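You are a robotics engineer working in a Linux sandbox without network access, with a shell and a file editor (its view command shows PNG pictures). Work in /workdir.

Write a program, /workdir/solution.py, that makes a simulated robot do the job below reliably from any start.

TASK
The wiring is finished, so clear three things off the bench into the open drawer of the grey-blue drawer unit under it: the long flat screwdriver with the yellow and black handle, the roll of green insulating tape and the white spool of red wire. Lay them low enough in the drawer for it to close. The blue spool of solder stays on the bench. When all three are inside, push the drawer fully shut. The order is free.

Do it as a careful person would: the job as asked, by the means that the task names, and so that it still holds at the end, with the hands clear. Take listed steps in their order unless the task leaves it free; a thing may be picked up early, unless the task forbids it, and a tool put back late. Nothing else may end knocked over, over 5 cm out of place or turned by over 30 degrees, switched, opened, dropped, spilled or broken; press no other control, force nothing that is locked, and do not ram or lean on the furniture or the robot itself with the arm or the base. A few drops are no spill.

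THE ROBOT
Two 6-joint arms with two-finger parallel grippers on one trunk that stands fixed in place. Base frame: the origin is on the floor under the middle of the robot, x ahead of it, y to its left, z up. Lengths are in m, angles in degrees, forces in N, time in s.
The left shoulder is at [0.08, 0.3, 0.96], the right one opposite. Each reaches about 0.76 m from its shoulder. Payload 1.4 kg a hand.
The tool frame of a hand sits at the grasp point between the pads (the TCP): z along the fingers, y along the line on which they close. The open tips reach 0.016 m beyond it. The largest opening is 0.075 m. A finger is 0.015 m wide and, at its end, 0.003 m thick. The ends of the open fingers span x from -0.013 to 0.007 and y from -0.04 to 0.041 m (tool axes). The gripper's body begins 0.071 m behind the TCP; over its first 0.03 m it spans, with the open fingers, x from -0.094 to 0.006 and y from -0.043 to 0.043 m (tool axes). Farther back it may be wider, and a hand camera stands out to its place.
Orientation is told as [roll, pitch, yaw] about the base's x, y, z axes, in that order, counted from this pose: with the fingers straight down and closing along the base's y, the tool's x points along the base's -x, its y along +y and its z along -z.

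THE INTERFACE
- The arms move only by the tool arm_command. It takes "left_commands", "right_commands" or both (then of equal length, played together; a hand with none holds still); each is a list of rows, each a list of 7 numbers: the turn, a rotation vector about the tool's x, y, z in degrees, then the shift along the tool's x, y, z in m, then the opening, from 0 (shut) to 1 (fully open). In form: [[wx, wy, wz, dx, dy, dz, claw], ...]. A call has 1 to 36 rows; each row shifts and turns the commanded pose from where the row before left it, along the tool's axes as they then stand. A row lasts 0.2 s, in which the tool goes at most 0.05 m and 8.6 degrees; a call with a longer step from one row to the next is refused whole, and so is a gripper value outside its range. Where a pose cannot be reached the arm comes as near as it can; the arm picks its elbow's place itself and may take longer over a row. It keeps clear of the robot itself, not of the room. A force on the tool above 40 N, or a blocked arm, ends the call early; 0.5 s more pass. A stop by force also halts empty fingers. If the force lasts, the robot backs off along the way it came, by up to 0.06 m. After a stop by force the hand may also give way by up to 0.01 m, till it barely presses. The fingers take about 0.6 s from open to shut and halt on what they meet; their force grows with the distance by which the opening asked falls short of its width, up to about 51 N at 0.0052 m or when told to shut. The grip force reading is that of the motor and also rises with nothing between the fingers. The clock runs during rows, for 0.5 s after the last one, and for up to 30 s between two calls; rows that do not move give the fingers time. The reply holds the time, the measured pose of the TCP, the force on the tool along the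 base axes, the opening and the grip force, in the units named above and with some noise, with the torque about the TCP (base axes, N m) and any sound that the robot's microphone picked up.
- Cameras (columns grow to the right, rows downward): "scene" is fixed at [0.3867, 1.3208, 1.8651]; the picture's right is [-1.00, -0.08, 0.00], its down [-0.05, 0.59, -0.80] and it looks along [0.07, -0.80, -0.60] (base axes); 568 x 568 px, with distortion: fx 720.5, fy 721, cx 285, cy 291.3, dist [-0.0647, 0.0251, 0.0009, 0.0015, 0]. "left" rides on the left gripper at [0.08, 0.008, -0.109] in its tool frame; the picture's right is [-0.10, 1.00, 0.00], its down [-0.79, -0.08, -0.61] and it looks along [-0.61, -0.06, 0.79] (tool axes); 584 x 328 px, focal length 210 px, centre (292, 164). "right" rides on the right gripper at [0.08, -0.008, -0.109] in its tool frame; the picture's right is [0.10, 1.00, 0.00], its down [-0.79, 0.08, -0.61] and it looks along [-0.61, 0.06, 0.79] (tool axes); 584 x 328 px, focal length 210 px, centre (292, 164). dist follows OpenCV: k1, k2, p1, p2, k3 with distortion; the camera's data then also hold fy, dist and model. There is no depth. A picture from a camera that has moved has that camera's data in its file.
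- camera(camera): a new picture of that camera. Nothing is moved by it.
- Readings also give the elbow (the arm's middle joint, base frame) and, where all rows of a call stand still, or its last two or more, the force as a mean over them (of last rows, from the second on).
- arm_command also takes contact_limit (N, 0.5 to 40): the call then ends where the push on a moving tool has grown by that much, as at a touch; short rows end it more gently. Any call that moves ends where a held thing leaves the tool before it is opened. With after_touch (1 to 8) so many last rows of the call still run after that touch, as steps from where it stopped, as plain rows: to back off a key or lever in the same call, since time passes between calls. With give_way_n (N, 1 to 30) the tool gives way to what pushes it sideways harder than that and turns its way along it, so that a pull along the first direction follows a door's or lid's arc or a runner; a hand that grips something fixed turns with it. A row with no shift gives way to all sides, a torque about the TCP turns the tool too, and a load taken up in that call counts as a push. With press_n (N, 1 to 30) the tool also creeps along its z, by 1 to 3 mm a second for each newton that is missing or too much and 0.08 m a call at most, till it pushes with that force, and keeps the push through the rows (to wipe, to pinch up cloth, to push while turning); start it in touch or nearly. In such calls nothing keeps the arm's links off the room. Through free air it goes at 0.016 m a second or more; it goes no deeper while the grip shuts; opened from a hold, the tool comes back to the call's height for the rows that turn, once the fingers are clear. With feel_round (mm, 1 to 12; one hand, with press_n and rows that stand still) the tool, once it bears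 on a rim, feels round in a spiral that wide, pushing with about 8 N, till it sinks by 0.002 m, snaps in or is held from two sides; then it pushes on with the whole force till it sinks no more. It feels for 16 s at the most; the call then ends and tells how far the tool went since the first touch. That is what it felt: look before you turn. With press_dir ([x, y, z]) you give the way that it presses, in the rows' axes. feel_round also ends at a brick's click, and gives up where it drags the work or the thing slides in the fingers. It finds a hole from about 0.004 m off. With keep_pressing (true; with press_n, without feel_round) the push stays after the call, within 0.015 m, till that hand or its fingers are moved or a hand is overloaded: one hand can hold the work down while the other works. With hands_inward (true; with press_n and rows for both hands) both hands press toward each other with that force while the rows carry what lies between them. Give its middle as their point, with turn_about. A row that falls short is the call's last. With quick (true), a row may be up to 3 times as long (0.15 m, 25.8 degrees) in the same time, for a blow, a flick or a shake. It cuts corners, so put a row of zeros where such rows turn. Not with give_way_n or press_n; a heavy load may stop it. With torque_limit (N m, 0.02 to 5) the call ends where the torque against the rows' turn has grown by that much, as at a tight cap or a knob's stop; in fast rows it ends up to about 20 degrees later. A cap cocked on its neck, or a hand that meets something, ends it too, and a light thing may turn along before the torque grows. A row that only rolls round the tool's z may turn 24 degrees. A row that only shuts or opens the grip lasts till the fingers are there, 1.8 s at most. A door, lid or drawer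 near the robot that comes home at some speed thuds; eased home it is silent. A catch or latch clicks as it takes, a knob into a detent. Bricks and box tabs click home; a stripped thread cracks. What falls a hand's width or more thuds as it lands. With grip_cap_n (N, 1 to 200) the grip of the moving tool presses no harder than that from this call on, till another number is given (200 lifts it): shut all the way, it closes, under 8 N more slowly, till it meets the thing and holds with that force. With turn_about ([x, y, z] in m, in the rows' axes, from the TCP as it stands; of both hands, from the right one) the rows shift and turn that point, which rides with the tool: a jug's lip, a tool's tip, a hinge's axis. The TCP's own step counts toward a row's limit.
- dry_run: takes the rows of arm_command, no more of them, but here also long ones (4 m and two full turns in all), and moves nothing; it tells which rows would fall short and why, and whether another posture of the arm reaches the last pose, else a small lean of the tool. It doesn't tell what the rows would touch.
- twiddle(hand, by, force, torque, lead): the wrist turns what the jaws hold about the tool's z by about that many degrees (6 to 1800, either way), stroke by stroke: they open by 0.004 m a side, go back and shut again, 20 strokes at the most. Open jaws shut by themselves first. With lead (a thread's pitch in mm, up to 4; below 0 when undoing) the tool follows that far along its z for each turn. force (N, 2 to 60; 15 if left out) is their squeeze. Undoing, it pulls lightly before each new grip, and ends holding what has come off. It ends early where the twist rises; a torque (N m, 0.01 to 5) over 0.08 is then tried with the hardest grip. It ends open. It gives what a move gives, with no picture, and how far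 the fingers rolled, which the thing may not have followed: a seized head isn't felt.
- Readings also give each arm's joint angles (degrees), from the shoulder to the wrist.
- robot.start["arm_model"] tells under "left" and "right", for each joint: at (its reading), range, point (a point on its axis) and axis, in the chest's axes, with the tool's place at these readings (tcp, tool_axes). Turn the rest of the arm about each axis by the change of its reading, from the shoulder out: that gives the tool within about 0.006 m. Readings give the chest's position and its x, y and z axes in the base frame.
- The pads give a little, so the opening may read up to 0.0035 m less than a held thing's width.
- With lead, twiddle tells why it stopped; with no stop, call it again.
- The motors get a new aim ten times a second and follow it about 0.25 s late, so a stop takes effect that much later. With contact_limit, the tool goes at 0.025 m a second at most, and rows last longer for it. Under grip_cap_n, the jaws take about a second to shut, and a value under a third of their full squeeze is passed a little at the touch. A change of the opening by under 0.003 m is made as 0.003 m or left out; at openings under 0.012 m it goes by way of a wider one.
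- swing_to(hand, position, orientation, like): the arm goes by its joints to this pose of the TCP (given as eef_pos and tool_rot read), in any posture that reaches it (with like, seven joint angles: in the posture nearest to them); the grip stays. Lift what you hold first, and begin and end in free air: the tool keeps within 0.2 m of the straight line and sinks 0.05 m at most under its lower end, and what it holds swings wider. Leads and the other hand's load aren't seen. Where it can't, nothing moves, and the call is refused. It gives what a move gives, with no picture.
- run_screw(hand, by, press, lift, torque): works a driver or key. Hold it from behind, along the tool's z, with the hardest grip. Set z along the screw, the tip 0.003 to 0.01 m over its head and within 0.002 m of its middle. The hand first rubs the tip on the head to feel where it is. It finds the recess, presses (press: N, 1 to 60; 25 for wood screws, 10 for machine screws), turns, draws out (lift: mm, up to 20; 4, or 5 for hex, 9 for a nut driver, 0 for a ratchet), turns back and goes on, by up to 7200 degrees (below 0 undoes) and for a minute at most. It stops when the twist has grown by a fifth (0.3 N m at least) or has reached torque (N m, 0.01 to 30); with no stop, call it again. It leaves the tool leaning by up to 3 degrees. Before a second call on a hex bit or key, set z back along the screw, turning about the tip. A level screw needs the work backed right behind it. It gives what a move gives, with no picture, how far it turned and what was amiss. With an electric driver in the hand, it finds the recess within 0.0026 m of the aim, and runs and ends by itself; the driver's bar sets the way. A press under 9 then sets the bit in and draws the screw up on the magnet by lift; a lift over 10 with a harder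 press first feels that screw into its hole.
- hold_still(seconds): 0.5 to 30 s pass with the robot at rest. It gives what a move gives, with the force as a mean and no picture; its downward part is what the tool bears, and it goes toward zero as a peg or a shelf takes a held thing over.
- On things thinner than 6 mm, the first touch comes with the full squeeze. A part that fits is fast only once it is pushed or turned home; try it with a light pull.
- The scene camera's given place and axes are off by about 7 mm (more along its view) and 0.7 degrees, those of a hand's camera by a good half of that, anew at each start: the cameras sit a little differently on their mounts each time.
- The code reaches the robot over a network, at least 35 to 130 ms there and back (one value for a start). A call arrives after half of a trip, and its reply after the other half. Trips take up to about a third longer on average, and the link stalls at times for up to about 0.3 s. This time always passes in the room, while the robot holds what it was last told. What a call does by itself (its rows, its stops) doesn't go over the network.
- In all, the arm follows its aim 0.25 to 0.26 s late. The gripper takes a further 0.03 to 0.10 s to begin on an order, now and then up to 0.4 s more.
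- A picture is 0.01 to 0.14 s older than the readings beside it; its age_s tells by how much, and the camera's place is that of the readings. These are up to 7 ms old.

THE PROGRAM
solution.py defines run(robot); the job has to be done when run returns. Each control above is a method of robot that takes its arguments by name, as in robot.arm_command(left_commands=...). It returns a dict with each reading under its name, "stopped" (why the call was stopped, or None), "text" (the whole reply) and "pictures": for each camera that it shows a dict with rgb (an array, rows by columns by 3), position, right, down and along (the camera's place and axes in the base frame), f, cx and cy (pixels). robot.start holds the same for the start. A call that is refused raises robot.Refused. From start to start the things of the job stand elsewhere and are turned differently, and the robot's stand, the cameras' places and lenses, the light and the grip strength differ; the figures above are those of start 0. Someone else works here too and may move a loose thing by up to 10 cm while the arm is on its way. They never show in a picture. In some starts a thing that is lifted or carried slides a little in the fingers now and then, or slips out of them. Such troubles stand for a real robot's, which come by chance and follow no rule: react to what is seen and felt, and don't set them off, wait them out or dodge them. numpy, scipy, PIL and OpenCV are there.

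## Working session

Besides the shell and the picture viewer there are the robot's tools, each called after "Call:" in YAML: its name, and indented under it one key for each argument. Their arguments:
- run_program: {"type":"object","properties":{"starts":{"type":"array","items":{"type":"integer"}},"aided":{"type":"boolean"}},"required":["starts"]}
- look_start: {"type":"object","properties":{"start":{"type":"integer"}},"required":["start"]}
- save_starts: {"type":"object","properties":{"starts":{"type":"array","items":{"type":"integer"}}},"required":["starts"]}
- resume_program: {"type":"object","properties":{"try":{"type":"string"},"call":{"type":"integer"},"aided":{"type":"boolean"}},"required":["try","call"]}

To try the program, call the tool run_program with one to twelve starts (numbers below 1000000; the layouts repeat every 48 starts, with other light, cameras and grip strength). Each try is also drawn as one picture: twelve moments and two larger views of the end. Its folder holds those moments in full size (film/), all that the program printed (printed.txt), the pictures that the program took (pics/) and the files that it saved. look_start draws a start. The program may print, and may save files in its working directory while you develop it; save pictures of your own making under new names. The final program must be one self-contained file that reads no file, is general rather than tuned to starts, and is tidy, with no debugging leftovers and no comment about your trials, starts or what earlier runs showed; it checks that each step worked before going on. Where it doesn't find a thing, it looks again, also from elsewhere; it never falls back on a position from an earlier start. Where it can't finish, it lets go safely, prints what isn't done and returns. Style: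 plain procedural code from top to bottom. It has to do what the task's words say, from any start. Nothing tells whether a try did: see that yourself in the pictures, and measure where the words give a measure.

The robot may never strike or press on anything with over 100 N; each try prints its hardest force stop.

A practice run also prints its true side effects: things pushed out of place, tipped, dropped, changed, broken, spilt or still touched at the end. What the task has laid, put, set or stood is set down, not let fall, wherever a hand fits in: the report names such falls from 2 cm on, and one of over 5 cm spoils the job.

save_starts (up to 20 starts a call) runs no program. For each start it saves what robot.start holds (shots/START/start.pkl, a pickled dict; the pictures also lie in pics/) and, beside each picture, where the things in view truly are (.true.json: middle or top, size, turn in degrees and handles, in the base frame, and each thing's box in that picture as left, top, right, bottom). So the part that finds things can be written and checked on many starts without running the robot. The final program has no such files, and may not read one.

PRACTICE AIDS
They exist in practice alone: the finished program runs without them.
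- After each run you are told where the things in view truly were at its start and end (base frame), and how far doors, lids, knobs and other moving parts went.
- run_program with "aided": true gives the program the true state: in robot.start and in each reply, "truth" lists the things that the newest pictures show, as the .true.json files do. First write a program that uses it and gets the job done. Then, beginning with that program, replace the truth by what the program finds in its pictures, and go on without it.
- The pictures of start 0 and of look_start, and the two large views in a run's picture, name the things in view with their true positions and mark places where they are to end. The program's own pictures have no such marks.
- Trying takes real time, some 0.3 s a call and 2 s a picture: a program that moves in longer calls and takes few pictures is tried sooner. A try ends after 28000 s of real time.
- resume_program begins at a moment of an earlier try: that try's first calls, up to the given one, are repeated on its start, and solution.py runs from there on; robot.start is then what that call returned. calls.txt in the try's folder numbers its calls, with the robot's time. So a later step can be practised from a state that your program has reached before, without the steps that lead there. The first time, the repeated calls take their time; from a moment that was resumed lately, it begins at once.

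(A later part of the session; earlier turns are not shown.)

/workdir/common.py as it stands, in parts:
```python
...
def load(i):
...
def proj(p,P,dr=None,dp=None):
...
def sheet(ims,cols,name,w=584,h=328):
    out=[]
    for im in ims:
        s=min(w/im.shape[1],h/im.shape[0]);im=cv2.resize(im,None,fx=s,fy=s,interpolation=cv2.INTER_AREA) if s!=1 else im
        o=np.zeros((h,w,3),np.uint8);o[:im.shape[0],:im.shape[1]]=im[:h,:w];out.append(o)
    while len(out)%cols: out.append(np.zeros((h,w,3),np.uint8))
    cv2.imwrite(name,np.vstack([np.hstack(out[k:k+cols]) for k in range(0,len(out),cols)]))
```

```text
 t 42.6 p [0.6456 0.3367 0.945 ] err [ 0.5 -1.1 -5.5] rot [ 0.   1.  -0.1] F [10.2, 2.3, 0.7] w 0.0 44.9 [-8.9, 36.7, 0.0, 78.7, 21.7, 86.5, 86.1]
swing t 47.6 p [0.1822 0.562  0.9882] err [ 2.2  2.  -1.8] rot [-0.  -0.1 -0.1] F [2.9, 5.0, 2.3] w 0.0 45.6 [-65.0, 13.4, 0.0, 87.7, 78.9, 89.9, -0.1]
flat screwdriver left False
swing t 53.8 p [0.6063 0.1333 0.965 ] err [-3.6  2.6  2.1] rot [ 0.5  0.2 -0.2] F [-4.4, 1.4, -0.2] w 0.0 45.2 [11.5, 33.1, 0.0, 79.0, 26.3, 86.4, 85.5]
 t 56.4 p [0.6665 0.1146 0.939 ] err [-0.7  1.5  6.1] rot [-0.1 -0.9 -0.4] F [-8.5, 1.5, -2.1] w 0.0 45.1 [12.1, 49.7, 0.0, 57.6, 30.0, 86.5, 85.9]
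 t 57.5 p [0.6085 0.13   0.9572] err [-1.4 -0.7 -5.7] rot [ 0.3  1.  -0.2] F [8.0, -2.4, 1.7] w 0.0 45.1 [11.8, 34.5, 0.0, 78.2, 26.4, 86.4, 85.9]
swing t 63.7 p [0.1817 0.5625 0.9893] err [ 1.7  2.5 -0.7] rot [ 0.2 -0.1  0. ] F [1.2, 3.0, 2.0] w 0.0 45.3 [-65.2, 13.3, 0.0, 87.5, 79.0, 90.0, -0.2]

start 29: the program ran to its end; ended at 66 s after 31 calls; force stops 0; side effects: none; picture: runs/009_start29/film.png
truly, at the start (base frame, m): flat screwdriver middle [0.579, 0.134, 0.865], turned 100.0 degrees; second drawer inside top [0.548, -0.02, 0.503], turned -90.0 degrees; insulating tape middle [0.681, 0.121, 0.859], turned -173.0 degrees; spool of red wire middle [0.678, -0.212, 0.864], turned -62.0 degrees; second drawer middle [0.491, -0.02, 0.511], slid to 0.25 (shut 0.0, open 0.395); new brass piezo disc middle [0.805, 0.22, 0.85], turned -90.0 degrees
truly, at the end (base frame, m): flat screwdriver middle [0.579, 0.134, 0.865], turned 100.0 degrees; second drawer inside top [0.548, -0.02, 0.503], turned -90.0 degrees; insulating tape middle [0.681, 0.121, 0.859], turned -173.0 degrees; spool of red wire middle [0.678, -0.212, 0.864], turned -62.0 degrees; second drawer middle [0.491, -0.02, 0.511], slid to 0.25 (shut 0.0, open 0.395)
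truly, parts that move: second drawer slides from 0 (shut) to 395 (open) mm: 250 at the start, 250 to 250 on the way, 250 at the end; glue gun trigger turns from 0 (shut) to 24 (open) degrees: -0 at the start, -0 to -0 on the way, -0 at the end; top drawer slides from 0 (shut) to 395 (open) mm: 0 at the start, 0 to 0 on the way, 0 at the end; amplifier gain knob turns from 0 (shut) to 270 (open) degrees: 0 at the start, 0 to 0 on the way, 0 at the end
1.1 p [0.1799 0.5597 0.9908] err [-0.1 -0.3  0.8] rot [ 0.3 -0.   0.1] F [-0.7, -3.2, -1.3] w 0.0 41.8 [-65.2, 12.5, 0.0, 88.2, 79.0, 90.1, -0.1]
swing t 13.0 p [ 0.4189 -0.2209  1.0944] err [-1.1 -0.9 -5.6] rot [ 0.   1.2 -0.2] F [-0.3, -1.0, -1.5] w 0.0 38.1 [12.4, 9.0, 0.0, 70.0, 72.2, 90.0, 0.6]
swing t 15.2 p [ 0.3024 -0.1697  0.9729] err [2.4 0.3 2.9] rot [ 0.4 -0.8 -0.2] F [0.8, -0.2, 2.3] w 0.0 37.4 [27.8, 9.4, 0.0, 95.9, 73.9, 90.1, 3.0]
swing t 19.3 p [ 0.1809 -0.559   0.9902] err [0.9 1.  0.2] rot [-0.3  0.3 -0.2] F [-1.3, 1.0, -0.1] w 0.0 37.8 [-64.8, 12.5, 0.0, 88.4, 79.0, 90.4, 0.4]
spool of red wire right True
swing t 25.1 p [ 0.6119 -0.2216  0.9357] err [-3.1 -0.6  3.1] rot [ 0.3  0.  -0.1] F [-8.3, -0.9, -1.0] w 0.075 0.0 [8.0, 34.6, 0.0, 78.5, 22.0, 89.7, 0.2]
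 t 27.0 p [ 0.6383 -0.2179  0.9062] err [-4.7 -0.9  1.8] rot [ 0.2  0.4 -0.1] F [-6.8, -1.4, -0.9] w 0.075 0.1 [8.0, 42.6, 0.0, 71.7, 21.1, 89.8, 0.2]
 t 28.0 p [ 0.6168 -0.2209  0.929 ] err [ 1.8  0.1 -3.6] rot [ 0.3  0.2 -0.1] F [7.4, 1.2, 0.3] w 0.075 0.0 [8.0, 36.1, 0.0, 77.4, 21.6, 89.8, 0.2]
swing t 33.8 p [ 0.182  -0.5624  0.9884] err [ 2.  -2.4 -1.6] rot [-0.1  0.  -0. ] F [1.2, -3.2, 1.5] w 0.075 0.0 [-65.0, 13.4, 0.0, 87.6, 78.9, 90.1, -0.1]
insulating tape left False
swing t 39.8 p [0.6014 0.1448 0.9535] err [-2.5  1.6  2.2] rot [ 0.3  0.3 -0. ] F [-4.4, 0.7, 0.4] w 0.0 42.5 [10.5, 33.0, 0.0, 80.5, 27.0, 86.6, 85.6]
 t 42.4 p [0.6615 0.1286 0.9272] err [-0.   2.   5.9] rot [-0.1 -0.7 -0.1] F [-7.4, 1.6, -1.3] w 0.0 42.6 [11.0, 49.2, 0.0, 59.7, 30.5, 86.7, 86.0]
 t 43.6 p [0.6039 0.1425 0.9464] err [ 0.  -0.7 -4.9] rot [0.2 0.9 0.1] F [7.1, -1.5, 1.9] w 0.0 42.7 [10.7, 34.2, 0.0, 79.9, 26.8, 86.7, 85.9]
swing t 49.6 p [0.1837 0.5614 0.9883] err [ 3.7  1.4 -1.7] rot [ 0.  -0.1  0.2] F [1.9, 3.7, 0.6] w 0.0 42.2 [-64.8, 13.3, 0.0, 87.8, 78.8, 89.9, 0.4]
flat screwdriver left True
swing t 56.2 p [0.5534 0.1002 0.9512] err [-0.3  2.1  2.7] rot [-0.3 -0.1  0.4] F [1.7, -1.1, 3.0] w 0.075 0.1 [24.4, 40.4, 0.0, 59.4, 52.2, 86.0, -50.5]
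 t 58.1 p [0.5677 0.0911 0.9165] err [-1.7  3.2  3.3] rot [-0.1  0.1  0.3] F [-6.4, 3.9, -1.6] w 0.075 0.0 [24.7, 45.5, 0.0, 58.4, 48.3, 86.0, -50.4]
 t 59.1 p [0.5555 0.0973 0.942 ] err [ 1.8 -0.8 -6.5] rot [-0.   0.3  0.3] F [7.5, -3.5, 1.0] w 0.075 0.0 [24.6, 41.9, 0.0, 58.8, 51.8, 86.0, -50.5]
swing t 65.7 p [0.1824 0.5608 0.9879] err [ 2.4  0.8 -2.1] rot [-0.2 -0.1 -0.7] F [0.6, 1.4, 1.6] w 0.075 0.1 [-64.9, 13.3, 0.0, 87.9, 78.9, 89.8, -0.6]
```

```bash
cd /workdir; ls; cat kin.py; cat devlib.py; cat common.py; cat showlog.py; cat exp.py
```

```text
common.py
devlib.py
exp.py
fit0.py
grip0.py
k1.py
kin.py
osc.py
pics
runs
shots
showlog.py
solution.py
start0
tab.py
tab2.py
import numpy as np
from scipy.spatial.transform import Rotation as Rot
SIDE={'left':1,'right':-1}
UPPER,FORE,LINK5,HAND,OFFSET=0.264,0.2523,0.0738,0.1665,0.0435
DOWN=np.diag([-1.,1,-1]);UP=np.array([0,0,1.])
def tool(heading,tilt,bank=0,roll=0):
    heading,tilt,bank,roll=np.broadcast_arrays(heading,tilt,bank,roll)
    R=Rot.from_euler('ZYX',np.stack([heading,-tilt,bank],-1).astype(float),degrees=True).as_matrix()@DOWN
    return R@Rot.from_rotvec(roll[...,None]*UP,degrees=True).as_matrix()
def base(h): return np.array([.06,.3*SIDE[h],.96])
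def ik(hand,p,R):
    x,z=R[...,0],R[...,2]
    W=p-HAND*z-OFFSET*x-base(hand)
    az=np.arctan2(W[...,1],W[...,0])
    e=np.stack([np.cos(az),np.sin(az),0*az],-1);n=np.cross(UP,e)
    pitch=np.arctan2((z*e).sum(-1),-z[...,2])
    r=np.hypot(W[...,0],W[...,1])-0.02-LINK5*np.sin(pitch);h=W[...,2]+LINK5*np.cos(pitch)
    bend=np.arccos(np.clip((r*r+h*h-UPPER**2-FORE**2)/(2*UPPER*FORE),-1,1))
    up=np.arctan2(r,h)-np.arctan2(FORE*np.sin(bend),UPPER+FORE*np.cos(bend))
    a6=e*np.cos(pitch)[...,None]+UP*np.sin(pitch)[...,None]
    roll=np.arctan2((R[...,1]*a6).sum(-1),-(x*a6).sum(-1))
    return np.degrees(np.stack([az,up,bend,pitch,np.arcsin(np.clip((z*n).sum(-1),-1,1)),roll],-1))
def fk(hand,q):
    az,up,bend,pitch=np.radians(np.moveaxis(q[...,:4],-1,0))[...,None]
    e=np.cos(az)*[1,0,0]+np.sin(az)*[0,1,0]
    elbow=base(hand)+(.02+UPPER*np.sin(up))*e+UPPER*np.cos(up)*UP
    wrist=elbow+FORE*(np.sin(up+bend)*e+np.cos(up+bend)*UP)
    R=tool(q[...,0],q[...,3],q[...,4],q[...,5])
    p=wrist+LINK5*(np.sin(pitch)*e-np.cos(pitch)*UP)+HAND*R[...,2]+OFFSET*R[...,0]
    return p,R,elbow,wrist
def within(q,bend=36):
    j5=166.25-q[...,3]-q[...,1]-q[...,2]
    return (q[...,2]>bend)&(q[...,2]<150)&(abs(j5)<84)&(q[...,1]<113)&(abs(q[...,4])<80)&(abs(q[...,5])<113)
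import pickle
def pose(r,h):
    return np.array(r[h+'_eef_pos']),Rot.from_euler('xyz',r[h+'_tool_rot'],degrees=True).as_matrix()@DOWN
def rows_to(p0,R0,p1,R1,claw,step=.03,turn=6):
    w=Rot.from_matrix(R0.T@R1).as_rotvec()
    n=max(1,int(np.ceil(max(np.linalg.norm(p1-p0)/step,np.degrees(np.linalg.norm(w))/turn))))
    out=[]
    for k in range(n):
        R=R0@Rot.from_rotvec(w*k/n).as_matrix()
        out.append([*np.degrees(w/n).tolist(),*(R.T@(p1-p0)/n).tolist(),claw])
    return out
LAST=[None];CMD={};CLAW={'left':1.,'right':1.};LOG=[]
def show(r,h,tag=''):
    p,R=pose(r,h);pc,Rc=CMD[h]
    print(tag,'t',r['time_s'],'p',p.round(4),'err',((p-pc)*1000).round(1),'rot',np.degrees(Rot.from_matrix(R@Rc.T).as_rotvec()).round(1),'F',r[h+'_force'],'w',r[h+'_width'],r[h+'_grasp_force'],r[h+'_joint angles'])
def go(robot,h,p,R=None,claw=None,tag='',step=.03,turn=6,still=0,**kw):
    if claw is not None: CLAW[h]=claw
    p=np.array(p,float);R=CMD[h][1] if R is None else R
    rows=rows_to(*CMD[h],p,R,CLAW[h],step,turn)+[[0]*6+[CLAW[h]]]*still
    for k in range(0,len(rows),36):
        r=robot.arm_command(**{h+'_commands':rows[k:k+36]},**kw)
        if r['stopped']: break
    CMD[h]=(p,R);show(r,h,tag);extra(r);LAST[0]=r
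    if r['stopped']: CMD[h]=pose(r,h)
    return r
def snap(robot,c,tag):
    r=robot.camera(camera=c);r['reading']={k:v for k,v in (LAST[0] or {}).items() if k!='pictures'};LOG.append((tag,c,r));pickle.dump(LOG,open('log.pkl','wb'));return r
def truth(r):
    t=r['truth'];t=t['things'] if isinstance(t,dict) else t
    return {x['name']:x for x in t}
def far_pose(h,tip,roll,dmax=.507):
    az=np.degrees(np.arctan2(tip[1]-.3*SIDE[h],tip[0]-.06))
    for tilt in range(20,76,2):
        R=tool(az,tilt,0,roll);p=tip-.016*R[:,2]+[0,0,.004]
        q,d=ik(h,p,R)
        if d<dmax: break
    print('tilt',tilt,'d',d,q.round(0));return p,R
def extra(r):
    keep=[l for l in r['text'].split('\n') if not l.startswith(('time_s','left_','right_','chest')) and 'joints allow' not in l]
    if keep: print('   >>',keep)
def sync(robot,h,p,R):
    r=robot.swing_to(hand=h,position=list(map(float,p)),orientation=Rot.from_matrix(R@DOWN).as_euler('xyz',degrees=True).tolist())
    CMD[h]=(np.array(p,float),R);show(r,h,'swing');extra(r);return r
def swing(robot,h,p,R,claw=None,tag='swing'):
    if claw is not None: CLAW[h]=claw
    q0=ik(h,*CMD[h]);q1=ik(h,np.array(p,float),R)
    assert within(q1,15),q1
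    for n in range(1,200):
        P,Rs,_,_=fk(h,np.linspace(q0,q1,n+1))
        w=Rot.from_matrix(Rs[:-1].transpose(0,2,1)@Rs[1:]).as_rotvec(degrees=True);d=np.einsum('nij,ni->nj',Rs[:-1],np.diff(P,axis=0))
        if np.linalg.norm(w,axis=1).max()<7 and np.linalg.norm(d,axis=1).max()<.03 and abs(q1-q0).max()/n<8: break
    rows=np.c_[w,d,np.full(n,CLAW[h])].tolist()+[[0]*6+[CLAW[h]]]
    for k in range(0,len(rows),36): r=robot.arm_command(**{h+'_commands':rows[k:k+36]})
    CMD[h]=(np.array(p,float),R);show(r,h,tag);extra(r);LAST[0]=r;return r
import pickle,json,numpy as np,cv2
from scipy.spatial.transform import Rotation as Rot
from scipy.optimize import least_squares
def load(i):
    d=pickle.load(open(f'/workdir/shots/{i}/start.pkl','rb'))
    T={};B={}
    for c in ('scene','left','right'):
        B[c]={}
        for t in json.load(open(f'/workdir/shots/{i}/pics/000_{c}.true.json'))['things']:
            T.setdefault(t['name'],t)
            if 'box' in t: B[c][t['name']]=t['box']
    a=np.radians(T['second drawer inside']['yaw']+90)
    h=np.array(T['second drawer']['handles'][0]); h[2]=0
    return d,T,B,(h,Rot.from_euler('z',a).as_matrix())
def proj(p,P,dr=None,dp=None):
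    R=np.array([p['right'],p['down'],p['along']])
    if dr is not None: R=R@Rot.from_rotvec(dr).as_matrix().T
    c=(np.atleast_2d(P)-p['position']-(0 if dp is None else dp))@R.T
    x=c[:,0]/c[:,2];y=c[:,1]/c[:,2]
    if 'dist' in p:
        k1,k2,p1,p2,k3=p['dist'];r=x*x+y*y;k=1+k1*r+k2*r*r+k3*r**3
        x,y=x*k+2*p1*x*y+p2*(r+2*x*x),y*k+p1*(r+2*y*y)+2*p2*x*y
    return np.stack([p['cx']+p['f']*x,p['cy']+p.get('fy',p['f'])*y],1)
def grid(im,x0,y0,x1,y1,s=4,step=10,gamma=1):
    c=im[y0:y1,x0:x1,::-1]
    c=(255*(c/255.)**gamma).astype(np.uint8)
    c=cv2.resize(c,None,fx=s,fy=s,interpolation=cv2.INTER_CUBIC)
    for x in range((x0//step+1)*step,x1,step):
        X=int((x-x0+.5)*s); cv2.line(c,(X,0),(X,6),(0,255,255),1)
        if x%(2*step)==0: cv2.putText(c,str(x),(X-12,18),0,.4,(0,255,255),1)
    for y in range((y0//step+1)*step,y1,step):
        Y=int((y-y0+.5)*s); cv2.line(c,(0,Y),(6,Y),(0,255,255),1)
        if y%(2*step)==0: cv2.putText(c,str(y),(8,Y+4),0,.4,(0,255,255),1)
    return c
def frame(T):
    a=np.radians(T['second drawer inside']['yaw']+90)
    h=np.array(T['second drawer']['handles'][0]); h[2]=0
    return h,Rot.from_euler('z',a).as_matrix()
WIRE=[((.0405,-.206,.572),(.0405,.206,.572)),((.057,-.206,.572),(.057,.206,.572)),((.07,-.1655,.546),(.07,.1655,.546)),((.07,-.1655,.546),(.29,-.1655,.546)),((.07,.1655,.546),(.29,.1655,.546)),
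((.29,-.206,.575),(.29,.206,.575)),((.285,-.211,.695),(.285,.211,.695)),((.245,-.331,.85),(.245,1,.85)),((.245,-.331,.85),(.9,-.331,.85)),((0,-.06,.52),(0,.06,.52)),((.25,-.06,.626),(.25,.06,.626))]
def overlay(p,T,F,dr=None,dp=None,im=None):
    im=p['rgb'][:,:,::-1].copy() if im is None else im
    for a,b in WIRE:
        P=np.linspace(a,b,30)@F[1].T+F[0]
        P=P[(P-p['position'])@p['along']>.03]
        if len(P)>1: cv2.polylines(im,[proj(p,P,dr,dp).clip(-9999,9999).round().astype(np.int32)],False,(0,255,255),1)
    for n in ('spool of red wire','insulating tape','flat screwdriver'):
        if n in T and (np.array(T[n]['centre'])-p['position'])@p['along']>.02:
            cv2.circle(im,tuple(int(v) for v in proj(p,T[n]['centre'],dr,dp)[0].round()),3,(255,0,255),-1)
    return im
def sheet(ims,cols,name,w=584,h=328):
    out=[]
    for im in ims:
        s=min(w/im.shape[1],h/im.shape[0]);im=cv2.resize(im,None,fx=s,fy=s,interpolation=cv2.INTER_AREA) if s!=1 else im
        o=np.zeros((h,w,3),np.uint8);o[:im.shape[0],:im.shape[1]]=im[:h,:w];out.append(o)
    while len(out)%cols: out.append(np.zeros((h,w,3),np.uint8))
    cv2.imwrite(name,np.vstack([np.hstack(out[k:k+cols]) for k in range(0,len(out),cols)]))
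import sys
from common import *
L=pickle.load(open(sys.argv[1]+'/log.pkl','rb'))
ims=[]
for tag,c,r in L:
    im=r['pictures'][c]['rgb'][:,:,::-1].copy();cv2.putText(im,tag,(5,20),0,.7,(0,0,255),2);ims.append(im)
a=int(sys.argv[2]) if len(sys.argv)>2 else 0;b=int(sys.argv[3]) if len(sys.argv)>3 else 15
sheet(ims[a:b],3,'pics/a.jpg')
def run(robot):
    r=robot.start;T=truth(r)
    for h in SIDE: CMD[h]=pose(r,h)
    for h in SIDE:
        go(robot,h,CMD[h][0]+[0,0,.1],claw=0)
    for h,s in SIDE.items():
        swing(robot,h,[.42,.22*s,1.10],tool(-12*s,30));snap(robot,h,'bench')
        swing(robot,h,[.30,.17*s,.97],tool(-25*s,0));snap(robot,h,'drawer')
        swing(robot,h,base(h)+[.12,.26*s,.03],tool(65*s,0))
    snap(robot,'scene','scene')
    for name in ('spool of red wire','insulating tape','flat screwdriver'):
        t=T[name];c=np.array(t['handles'][0] if 'handles' in t else t['centre']);c[2]=.869
        h=min(SIDE,key=lambda h:np.linalg.norm(c-base(h)));u=c-base(h);az=np.degrees(np.arctan2(u[1],u[0]));s=SIDE[h]
        best=None
        for tilt in range(10,46,5):
            hs=[t['yaw'],t['yaw']+180] if 'handles' in t else [az]
            for hd in hs:
                for b in ([0,10,-10,20,-20] if 'handles' in t else [0]):
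                    R=tool(hd,tilt,b)
                    if best is None and within(ik(h,c,R)) and within(ik(h,c-.09*R[:,2],R),25): best=R
        print(name,h,best is not None)
        if best is not None:
            R=best
            swing(robot,h,c-.09*R[:,2]+[0,0,.0],R,claw=1);snap(robot,h,name[:5]+'9')
            go(robot,h,c-.05*R[:,2],step=.01,still=1);snap(robot,h,name[:5]+'5')
            go(robot,h,c-.09*R[:,2])
        else:
            c[2]=t['foot_top_z'][1]
            for tilt in range(30,76,2):
                R=tool(az,tilt,0,-90*s);p=c-.016*R[:,2]+[0,0,.04]
                if within(ik(h,p,R)): break
            e=np.array([u[0],u[1],0])/np.hypot(*u[:2])
            swing(robot,h,p-.07*e+[0,0,.03],R,claw=0);snap(robot,h,name[:5]+'far')
            go(robot,h,p-.01*e,step=.01,still=3);snap(robot,h,name[:5]+'over')
            go(robot,h,p-.07*e+[0,0,.03])
        swing(robot,h,base(h)+[.12,.26*s,.03],tool(65*s,0))
```

```bash
cd /workdir; python showlog.py runs/009_start1 0 12; cp pics/a.jpg pics/a1.jpg; python showlog.py runs/009_start10 0 12; cp pics/a.jpg pics/a2.jpg; python -c "
import pickle
L=pickle.load(open('runs/009_start1/log.pkl','rb'))
t,c,r=L[0]
print(r.keys()); print({k:v for k,v in r['pictures'][c].items() if k!='rgb'}); print(r['truth']); print(r['reading'])
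"
```

```text
dict_keys(['stopped', 'text', 'taken', 'truth', 'pictures', 'reading'])
{'position': array([0.3014, 0.2541, 1.1514]), 'right': array([0.2954, 0.9541, 0.0485]), 'down': array([ 0.3638, -0.1593,  0.9177]), 'along': array([ 0.8834, -0.2534, -0.3941]), 'f': 210.1, 'cx': 292.0, 'cy': 164.0, 'age_s': 0.046}
[{'name': 'flat screwdriver', 'centre': [0.566, 0.452, 0.865], 'size': [0.214, 0.034, 0.031], 'yaw': 137.0, 'tilt': 0, 'foot_top_z': [0.85, 0.881], 'handles': [[0.611, 0.411, 0.865]]}, {'name': 'second drawer inside', 'top': [0.508, 0.338, 0.503], 'size': [0.331, 0.406], 'yaw': -45.0}, {'name': 'insulating tape', 'centre': [0.419, 0.578, 0.859], 'size': [0.062, 0.062, 0.019], 'yaw': 174.0, 'tilt': 0, 'foot_top_z': [0.85, 0.869]}, {'name': 'spool of red wire', 'centre': [0.78, 0.383, 0.864], 'size': [0.062, 0.059, 0.028], 'yaw': -32.0, 'tilt': 0, 'foot_top_z': [0.85, 0.878]}, {'name': 'second drawer', 'centre': [0.468, 0.298, 0.511], 'handles': [[0.315, 0.145, 0.52]], 'moves': 'slides', 'axis': [-0.71, -0.71, 0.0], 'now': 0.25, 'shut_open': [0.0, 0.395]}]
{'stopped': None, 'text': "time_s: 7.3\nleft_eef_pos: [0.4205, 0.2201, 1.0953]\nleft_tool_rot: [0.1, -29.1, -12.3]\nleft_force: [-2.5, 1.5, -4.1]\nleft_wrist_torque: [-0.04, -0.01, -0.05]\nleft_width: 0.0\nleft_grasp_force: 39.6\nleft_joint angles: [12.5, 9.1, 0.0, 69.8, 72.0, 90.2, 0.2]\nleft_elbow: [0.1201, 0.2869, 1.2212]\nright_eef_pos: [0.3986, -0.3031, 0.9834]\nright_tool_rot: [-0.5, 0.0, -0.1]\nright_force: [-0.4, 0.4, -1.5]\nright_wrist_torque: [-0.04, -0.01, 0.01]\nright_width: 0.0\nright_grasp_force: 40.3\nright_joint angles: [-0.3, 25.0, 0.0, 73.3, 81.8, 90.5, -0.2]\nright_elbow: [0.1909, -0.301, 1.199]\nleft joints allow a turn about the tool's z of: [120.0, -120.0]\nchest position: [0.0001, -0.0001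, 0.96]\nchest axes: [[1.0, 0.0, 0.0], [0.0, 1.0, 0.0], [0.0, 0.0, 1.0]]", 'time_s': 7.3, 'left_eef_pos': [0.4205, 0.2201, 1.0953], 'left_tool_rot': [0.1, -29.1, -12.3], 'left_force': [-2.5, 1.5, -4.1], 'left_wrist_torque': [-0.04, -0.01, -0.05], 'left_width': 0.0, 'left_grasp_force': 39.6, 'left_joint angles': [12.5, 9.1, 0.0, 69.8, 72.0, 90.2, 0.2], 'left_elbow': [0.1201, 0.2869, 1.2212], 'right_eef_pos': [0.3986, -0.3031, 0.9834], 'right_tool_rot': [-0.5, 0.0, -0.1], 'right_force': [-0.4, 0.4, -1.5], 'right_wrist_torque': [-0.04, -0.01, 0.01], 'right_width': 0.0, 'right_grasp_force': 40.3, 'right_joint angles': [-0.3, 25.0, 0.0, 73.3, 81.8, 90.5, -0.2], 'right_elbow': [0.1909, -0.301, 1.199], "left joints allow a turn about the tool's z of": [120.0, -120.0], 'chest position': [0.0001, -0.0001, 0.96], 'chest axes': [[1.0, 0.0, 0.0], [0.0, 1.0, 0.0], [0.0, 0.0, 1.0]], 'truth': [{'name': 'flat screwdriver', 'centre': [0.566, 0.452, 0.865], 'size': [0.214, 0.034, 0.031], 'yaw': 137.0, 'tilt': 0, 'foot_top_z': [0.85, 0.881], 'handles': [[0.611, 0.411, 0.865]]}, {'name': 'second drawer inside', 'top': [0.508, 0.338, 0.503], 'size': [0.331, 0.406], 'yaw': -45.0}, {'name': 'insulating tape', 'centre': [0.419, 0.578, 0.859], 'size': [0.062, 0.062, 0.019], 'yaw': 174.0, 'tilt': 0, 'foot_top_z': [0.85, 0.869]}, {'name': 'spool of red wire', 'centre': [0.78, 0.383, 0.864], 'size': [0.062, 0.059, 0.028], 'yaw': -32.0, 'tilt': 0, 'foot_top_z': [0.85, 0.878]}, {'name': 'second drawer', 'centre': [0.468, 0.298, 0.511], 'handles': [[0.315, 0.145, 0.52]], 'moves': 'slides', 'axis': [-0.71, -0.71, 0.0], 'now': 0.25, 'shut_open': [0.0, 0.395]}]}
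```

View /workdir/pics/a1.jpg

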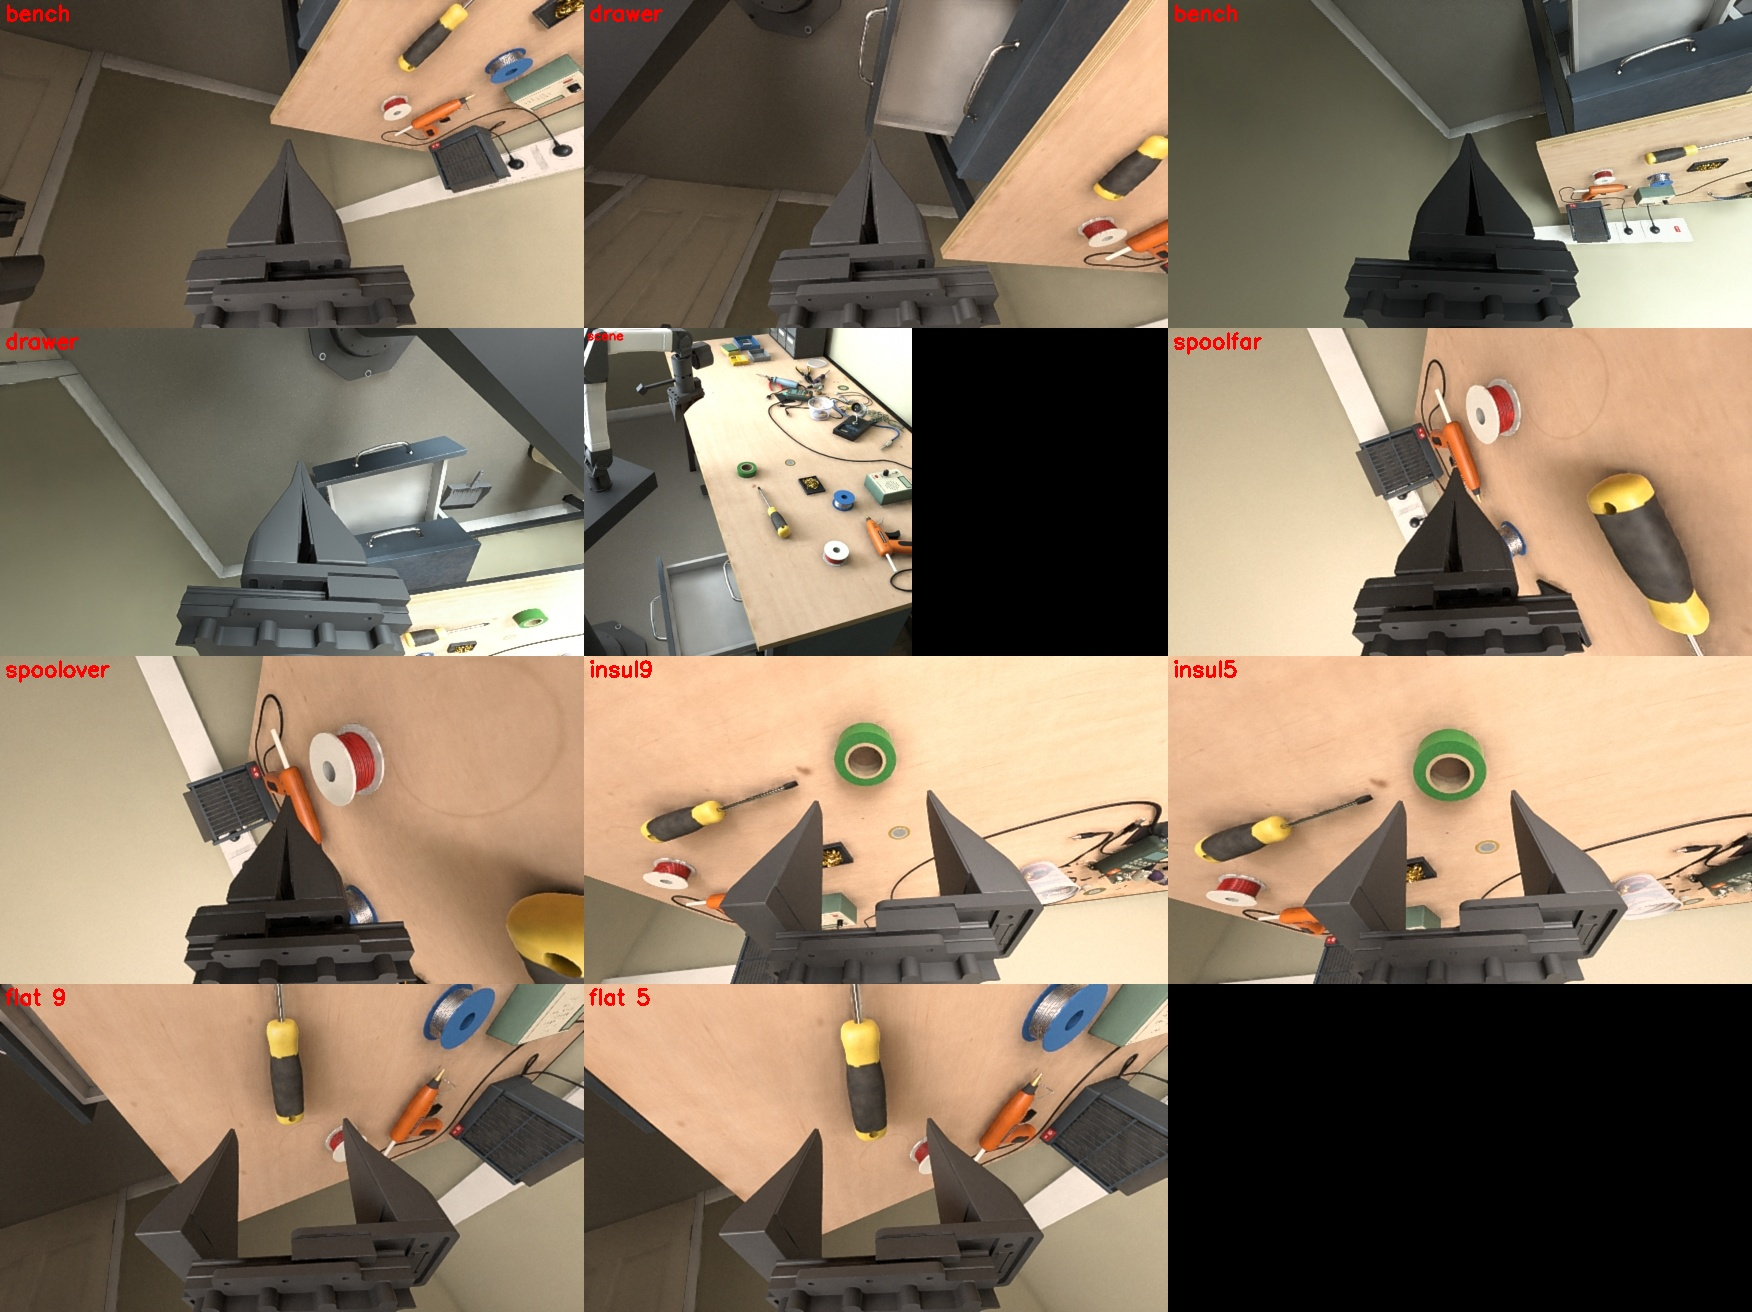

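View /workdir/pics/a2.jpg

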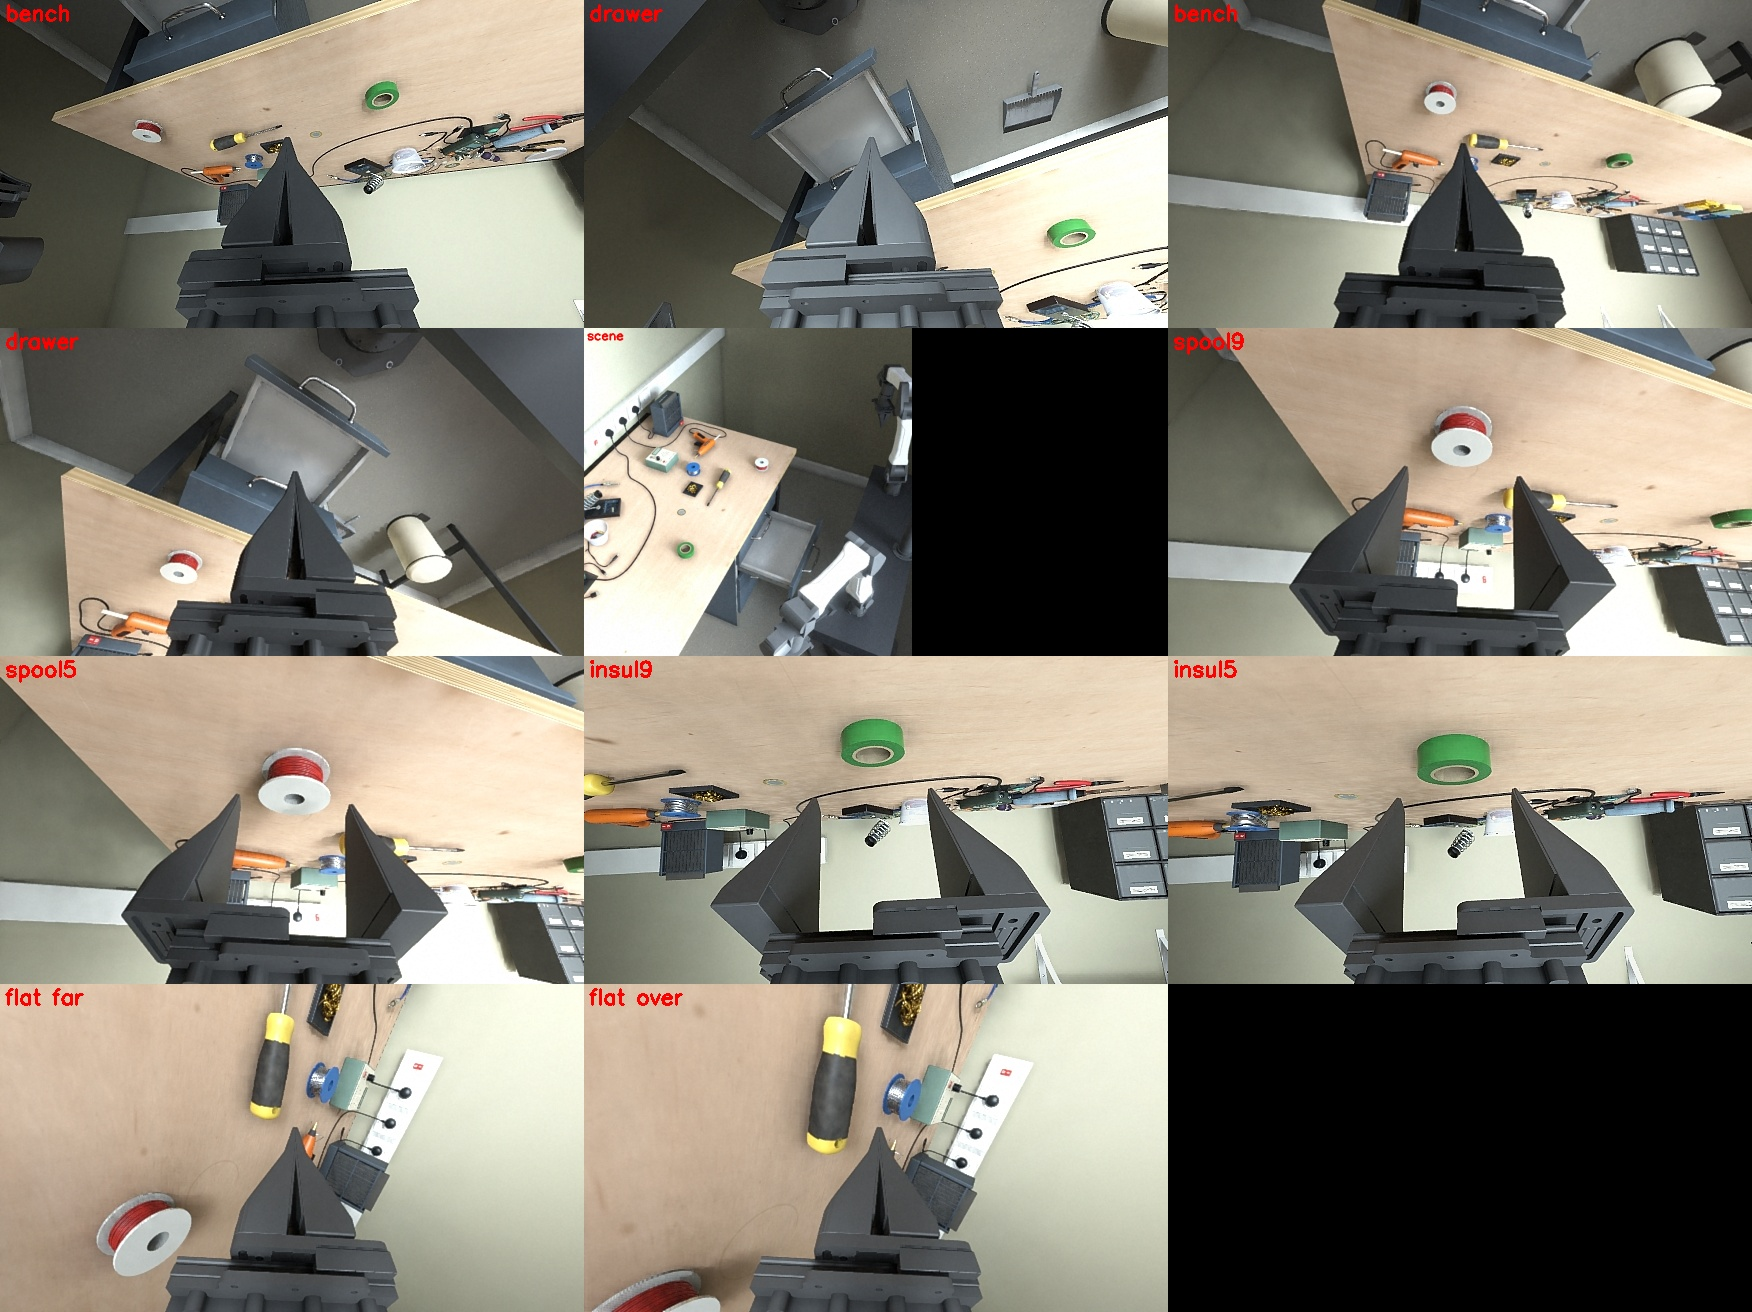

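```bash
cd /workdir; cat > st1.py <<'E'
from common import *
import glob
def chroma(rgb):
    c=rgb.astype(np.float32)+12
    return c
out={k:[] for k in ('green','red','yellow','gun','bench')}
for i in range(48):
    d,T,B,F=load(i)
    p=d['pictures']['scene'];hsv=cv2.cvtColor(p['rgb'],cv2.COLOR_RGB2HSV_FULL).astype(float)
    rgb=p['rgb'].astype(float)
    for k,n,w in (('green','insulating tape',(-1,1,0)),('red','spool of red wire',(1,-1,0)),('yellow','flat screwdriver',(0,1,-1)),('gun',None,(1,0,-1)),('bench',None,(1,1,1))):
        if n:
            if n not in B['scene']: continue
            x0,y0,x1,y1=map(int,B['scene'][n])
        else:
            u=proj(p,F[0]+F[1]@np.array([.67,-.12,.87] if k=='gun' else [.3,-.29,.85]))[0].astype(int);s=14 if k=='gun' else 3
            x0,y0,x1,y1=u[0]-s,u[1]-s,u[0]+s,u[1]+s
        c=rgb[max(y0,0):y1+1,max(x0,0):x1+1].reshape(-1,3)
        if len(c)<20: continue
        c=c[np.argsort(-(c@w))[:15]].mean(0)
        h=cv2.cvtColor(c[None,None].astype(np.float32)/255,cv2.COLOR_RGB2HSV)[0,0]
        out[k].append([i,(h[0]+90)%360-90,h[1]*100,h[2]*255])
for k,v in out.items():
    v=np.array(v);print(k,len(v));print(np.percentile(v[:,1:],[0,5,15,50,85,95,100],axis=0).T.round())
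E
python st1.py
cat > sh2.py <<'E'
from common import *
import glob
ims=[]
for f in sorted(glob.glob('runs/009_start*')):
    try: L=pickle.load(open(f+'/log.pkl','rb'))
    except Exception as e: continue
    for t,c,r in L:
        if c=='scene':
            im=r['pictures'][c]['rgb'][:,:,::-1].copy();cv2.putText(im,f[-7:],(5,20),0,.7,(0,0,255),2);ims.append(im)
sheet(ims,4,'pics/a.jpg',450,450)
E
python sh2.py
```

```text
green 48
[[114. 119. 122. 128. 133. 134. 137.]
 [ 43.  45.  47.  52.  56.  57.  61.]
 [ 99. 106. 115. 132. 158. 175. 205.]]
red 48
[[ -7.  -3.  -1.   1.   4.   5.  28.]
 [ 27.  36.  52.  59.  64.  68.  69.]
 [ 89. 101. 110. 144. 181. 189. 193.]]
yellow 48
[[ 33.  47.  50.  52.  56.  57.  61.]
 [ 24.  46.  49.  54.  58.  59.  60.]
 [189. 204. 218. 232. 248. 253. 255.]]
gun 48
[[ 21.  23.  23.  25.  26.  27.  40.]
 [ 24.  49.  67.  74.  78.  79.  79.]
 [120. 145. 167. 208. 235. 249. 253.]]
bench 48
[[ 24.  26.  27.  32.  39. 208. 252.]
 [  0.   4.  15.  23.  28.  33.  36.]
 [ 69. 108. 139. 164. 200. 236. 255.]]
```

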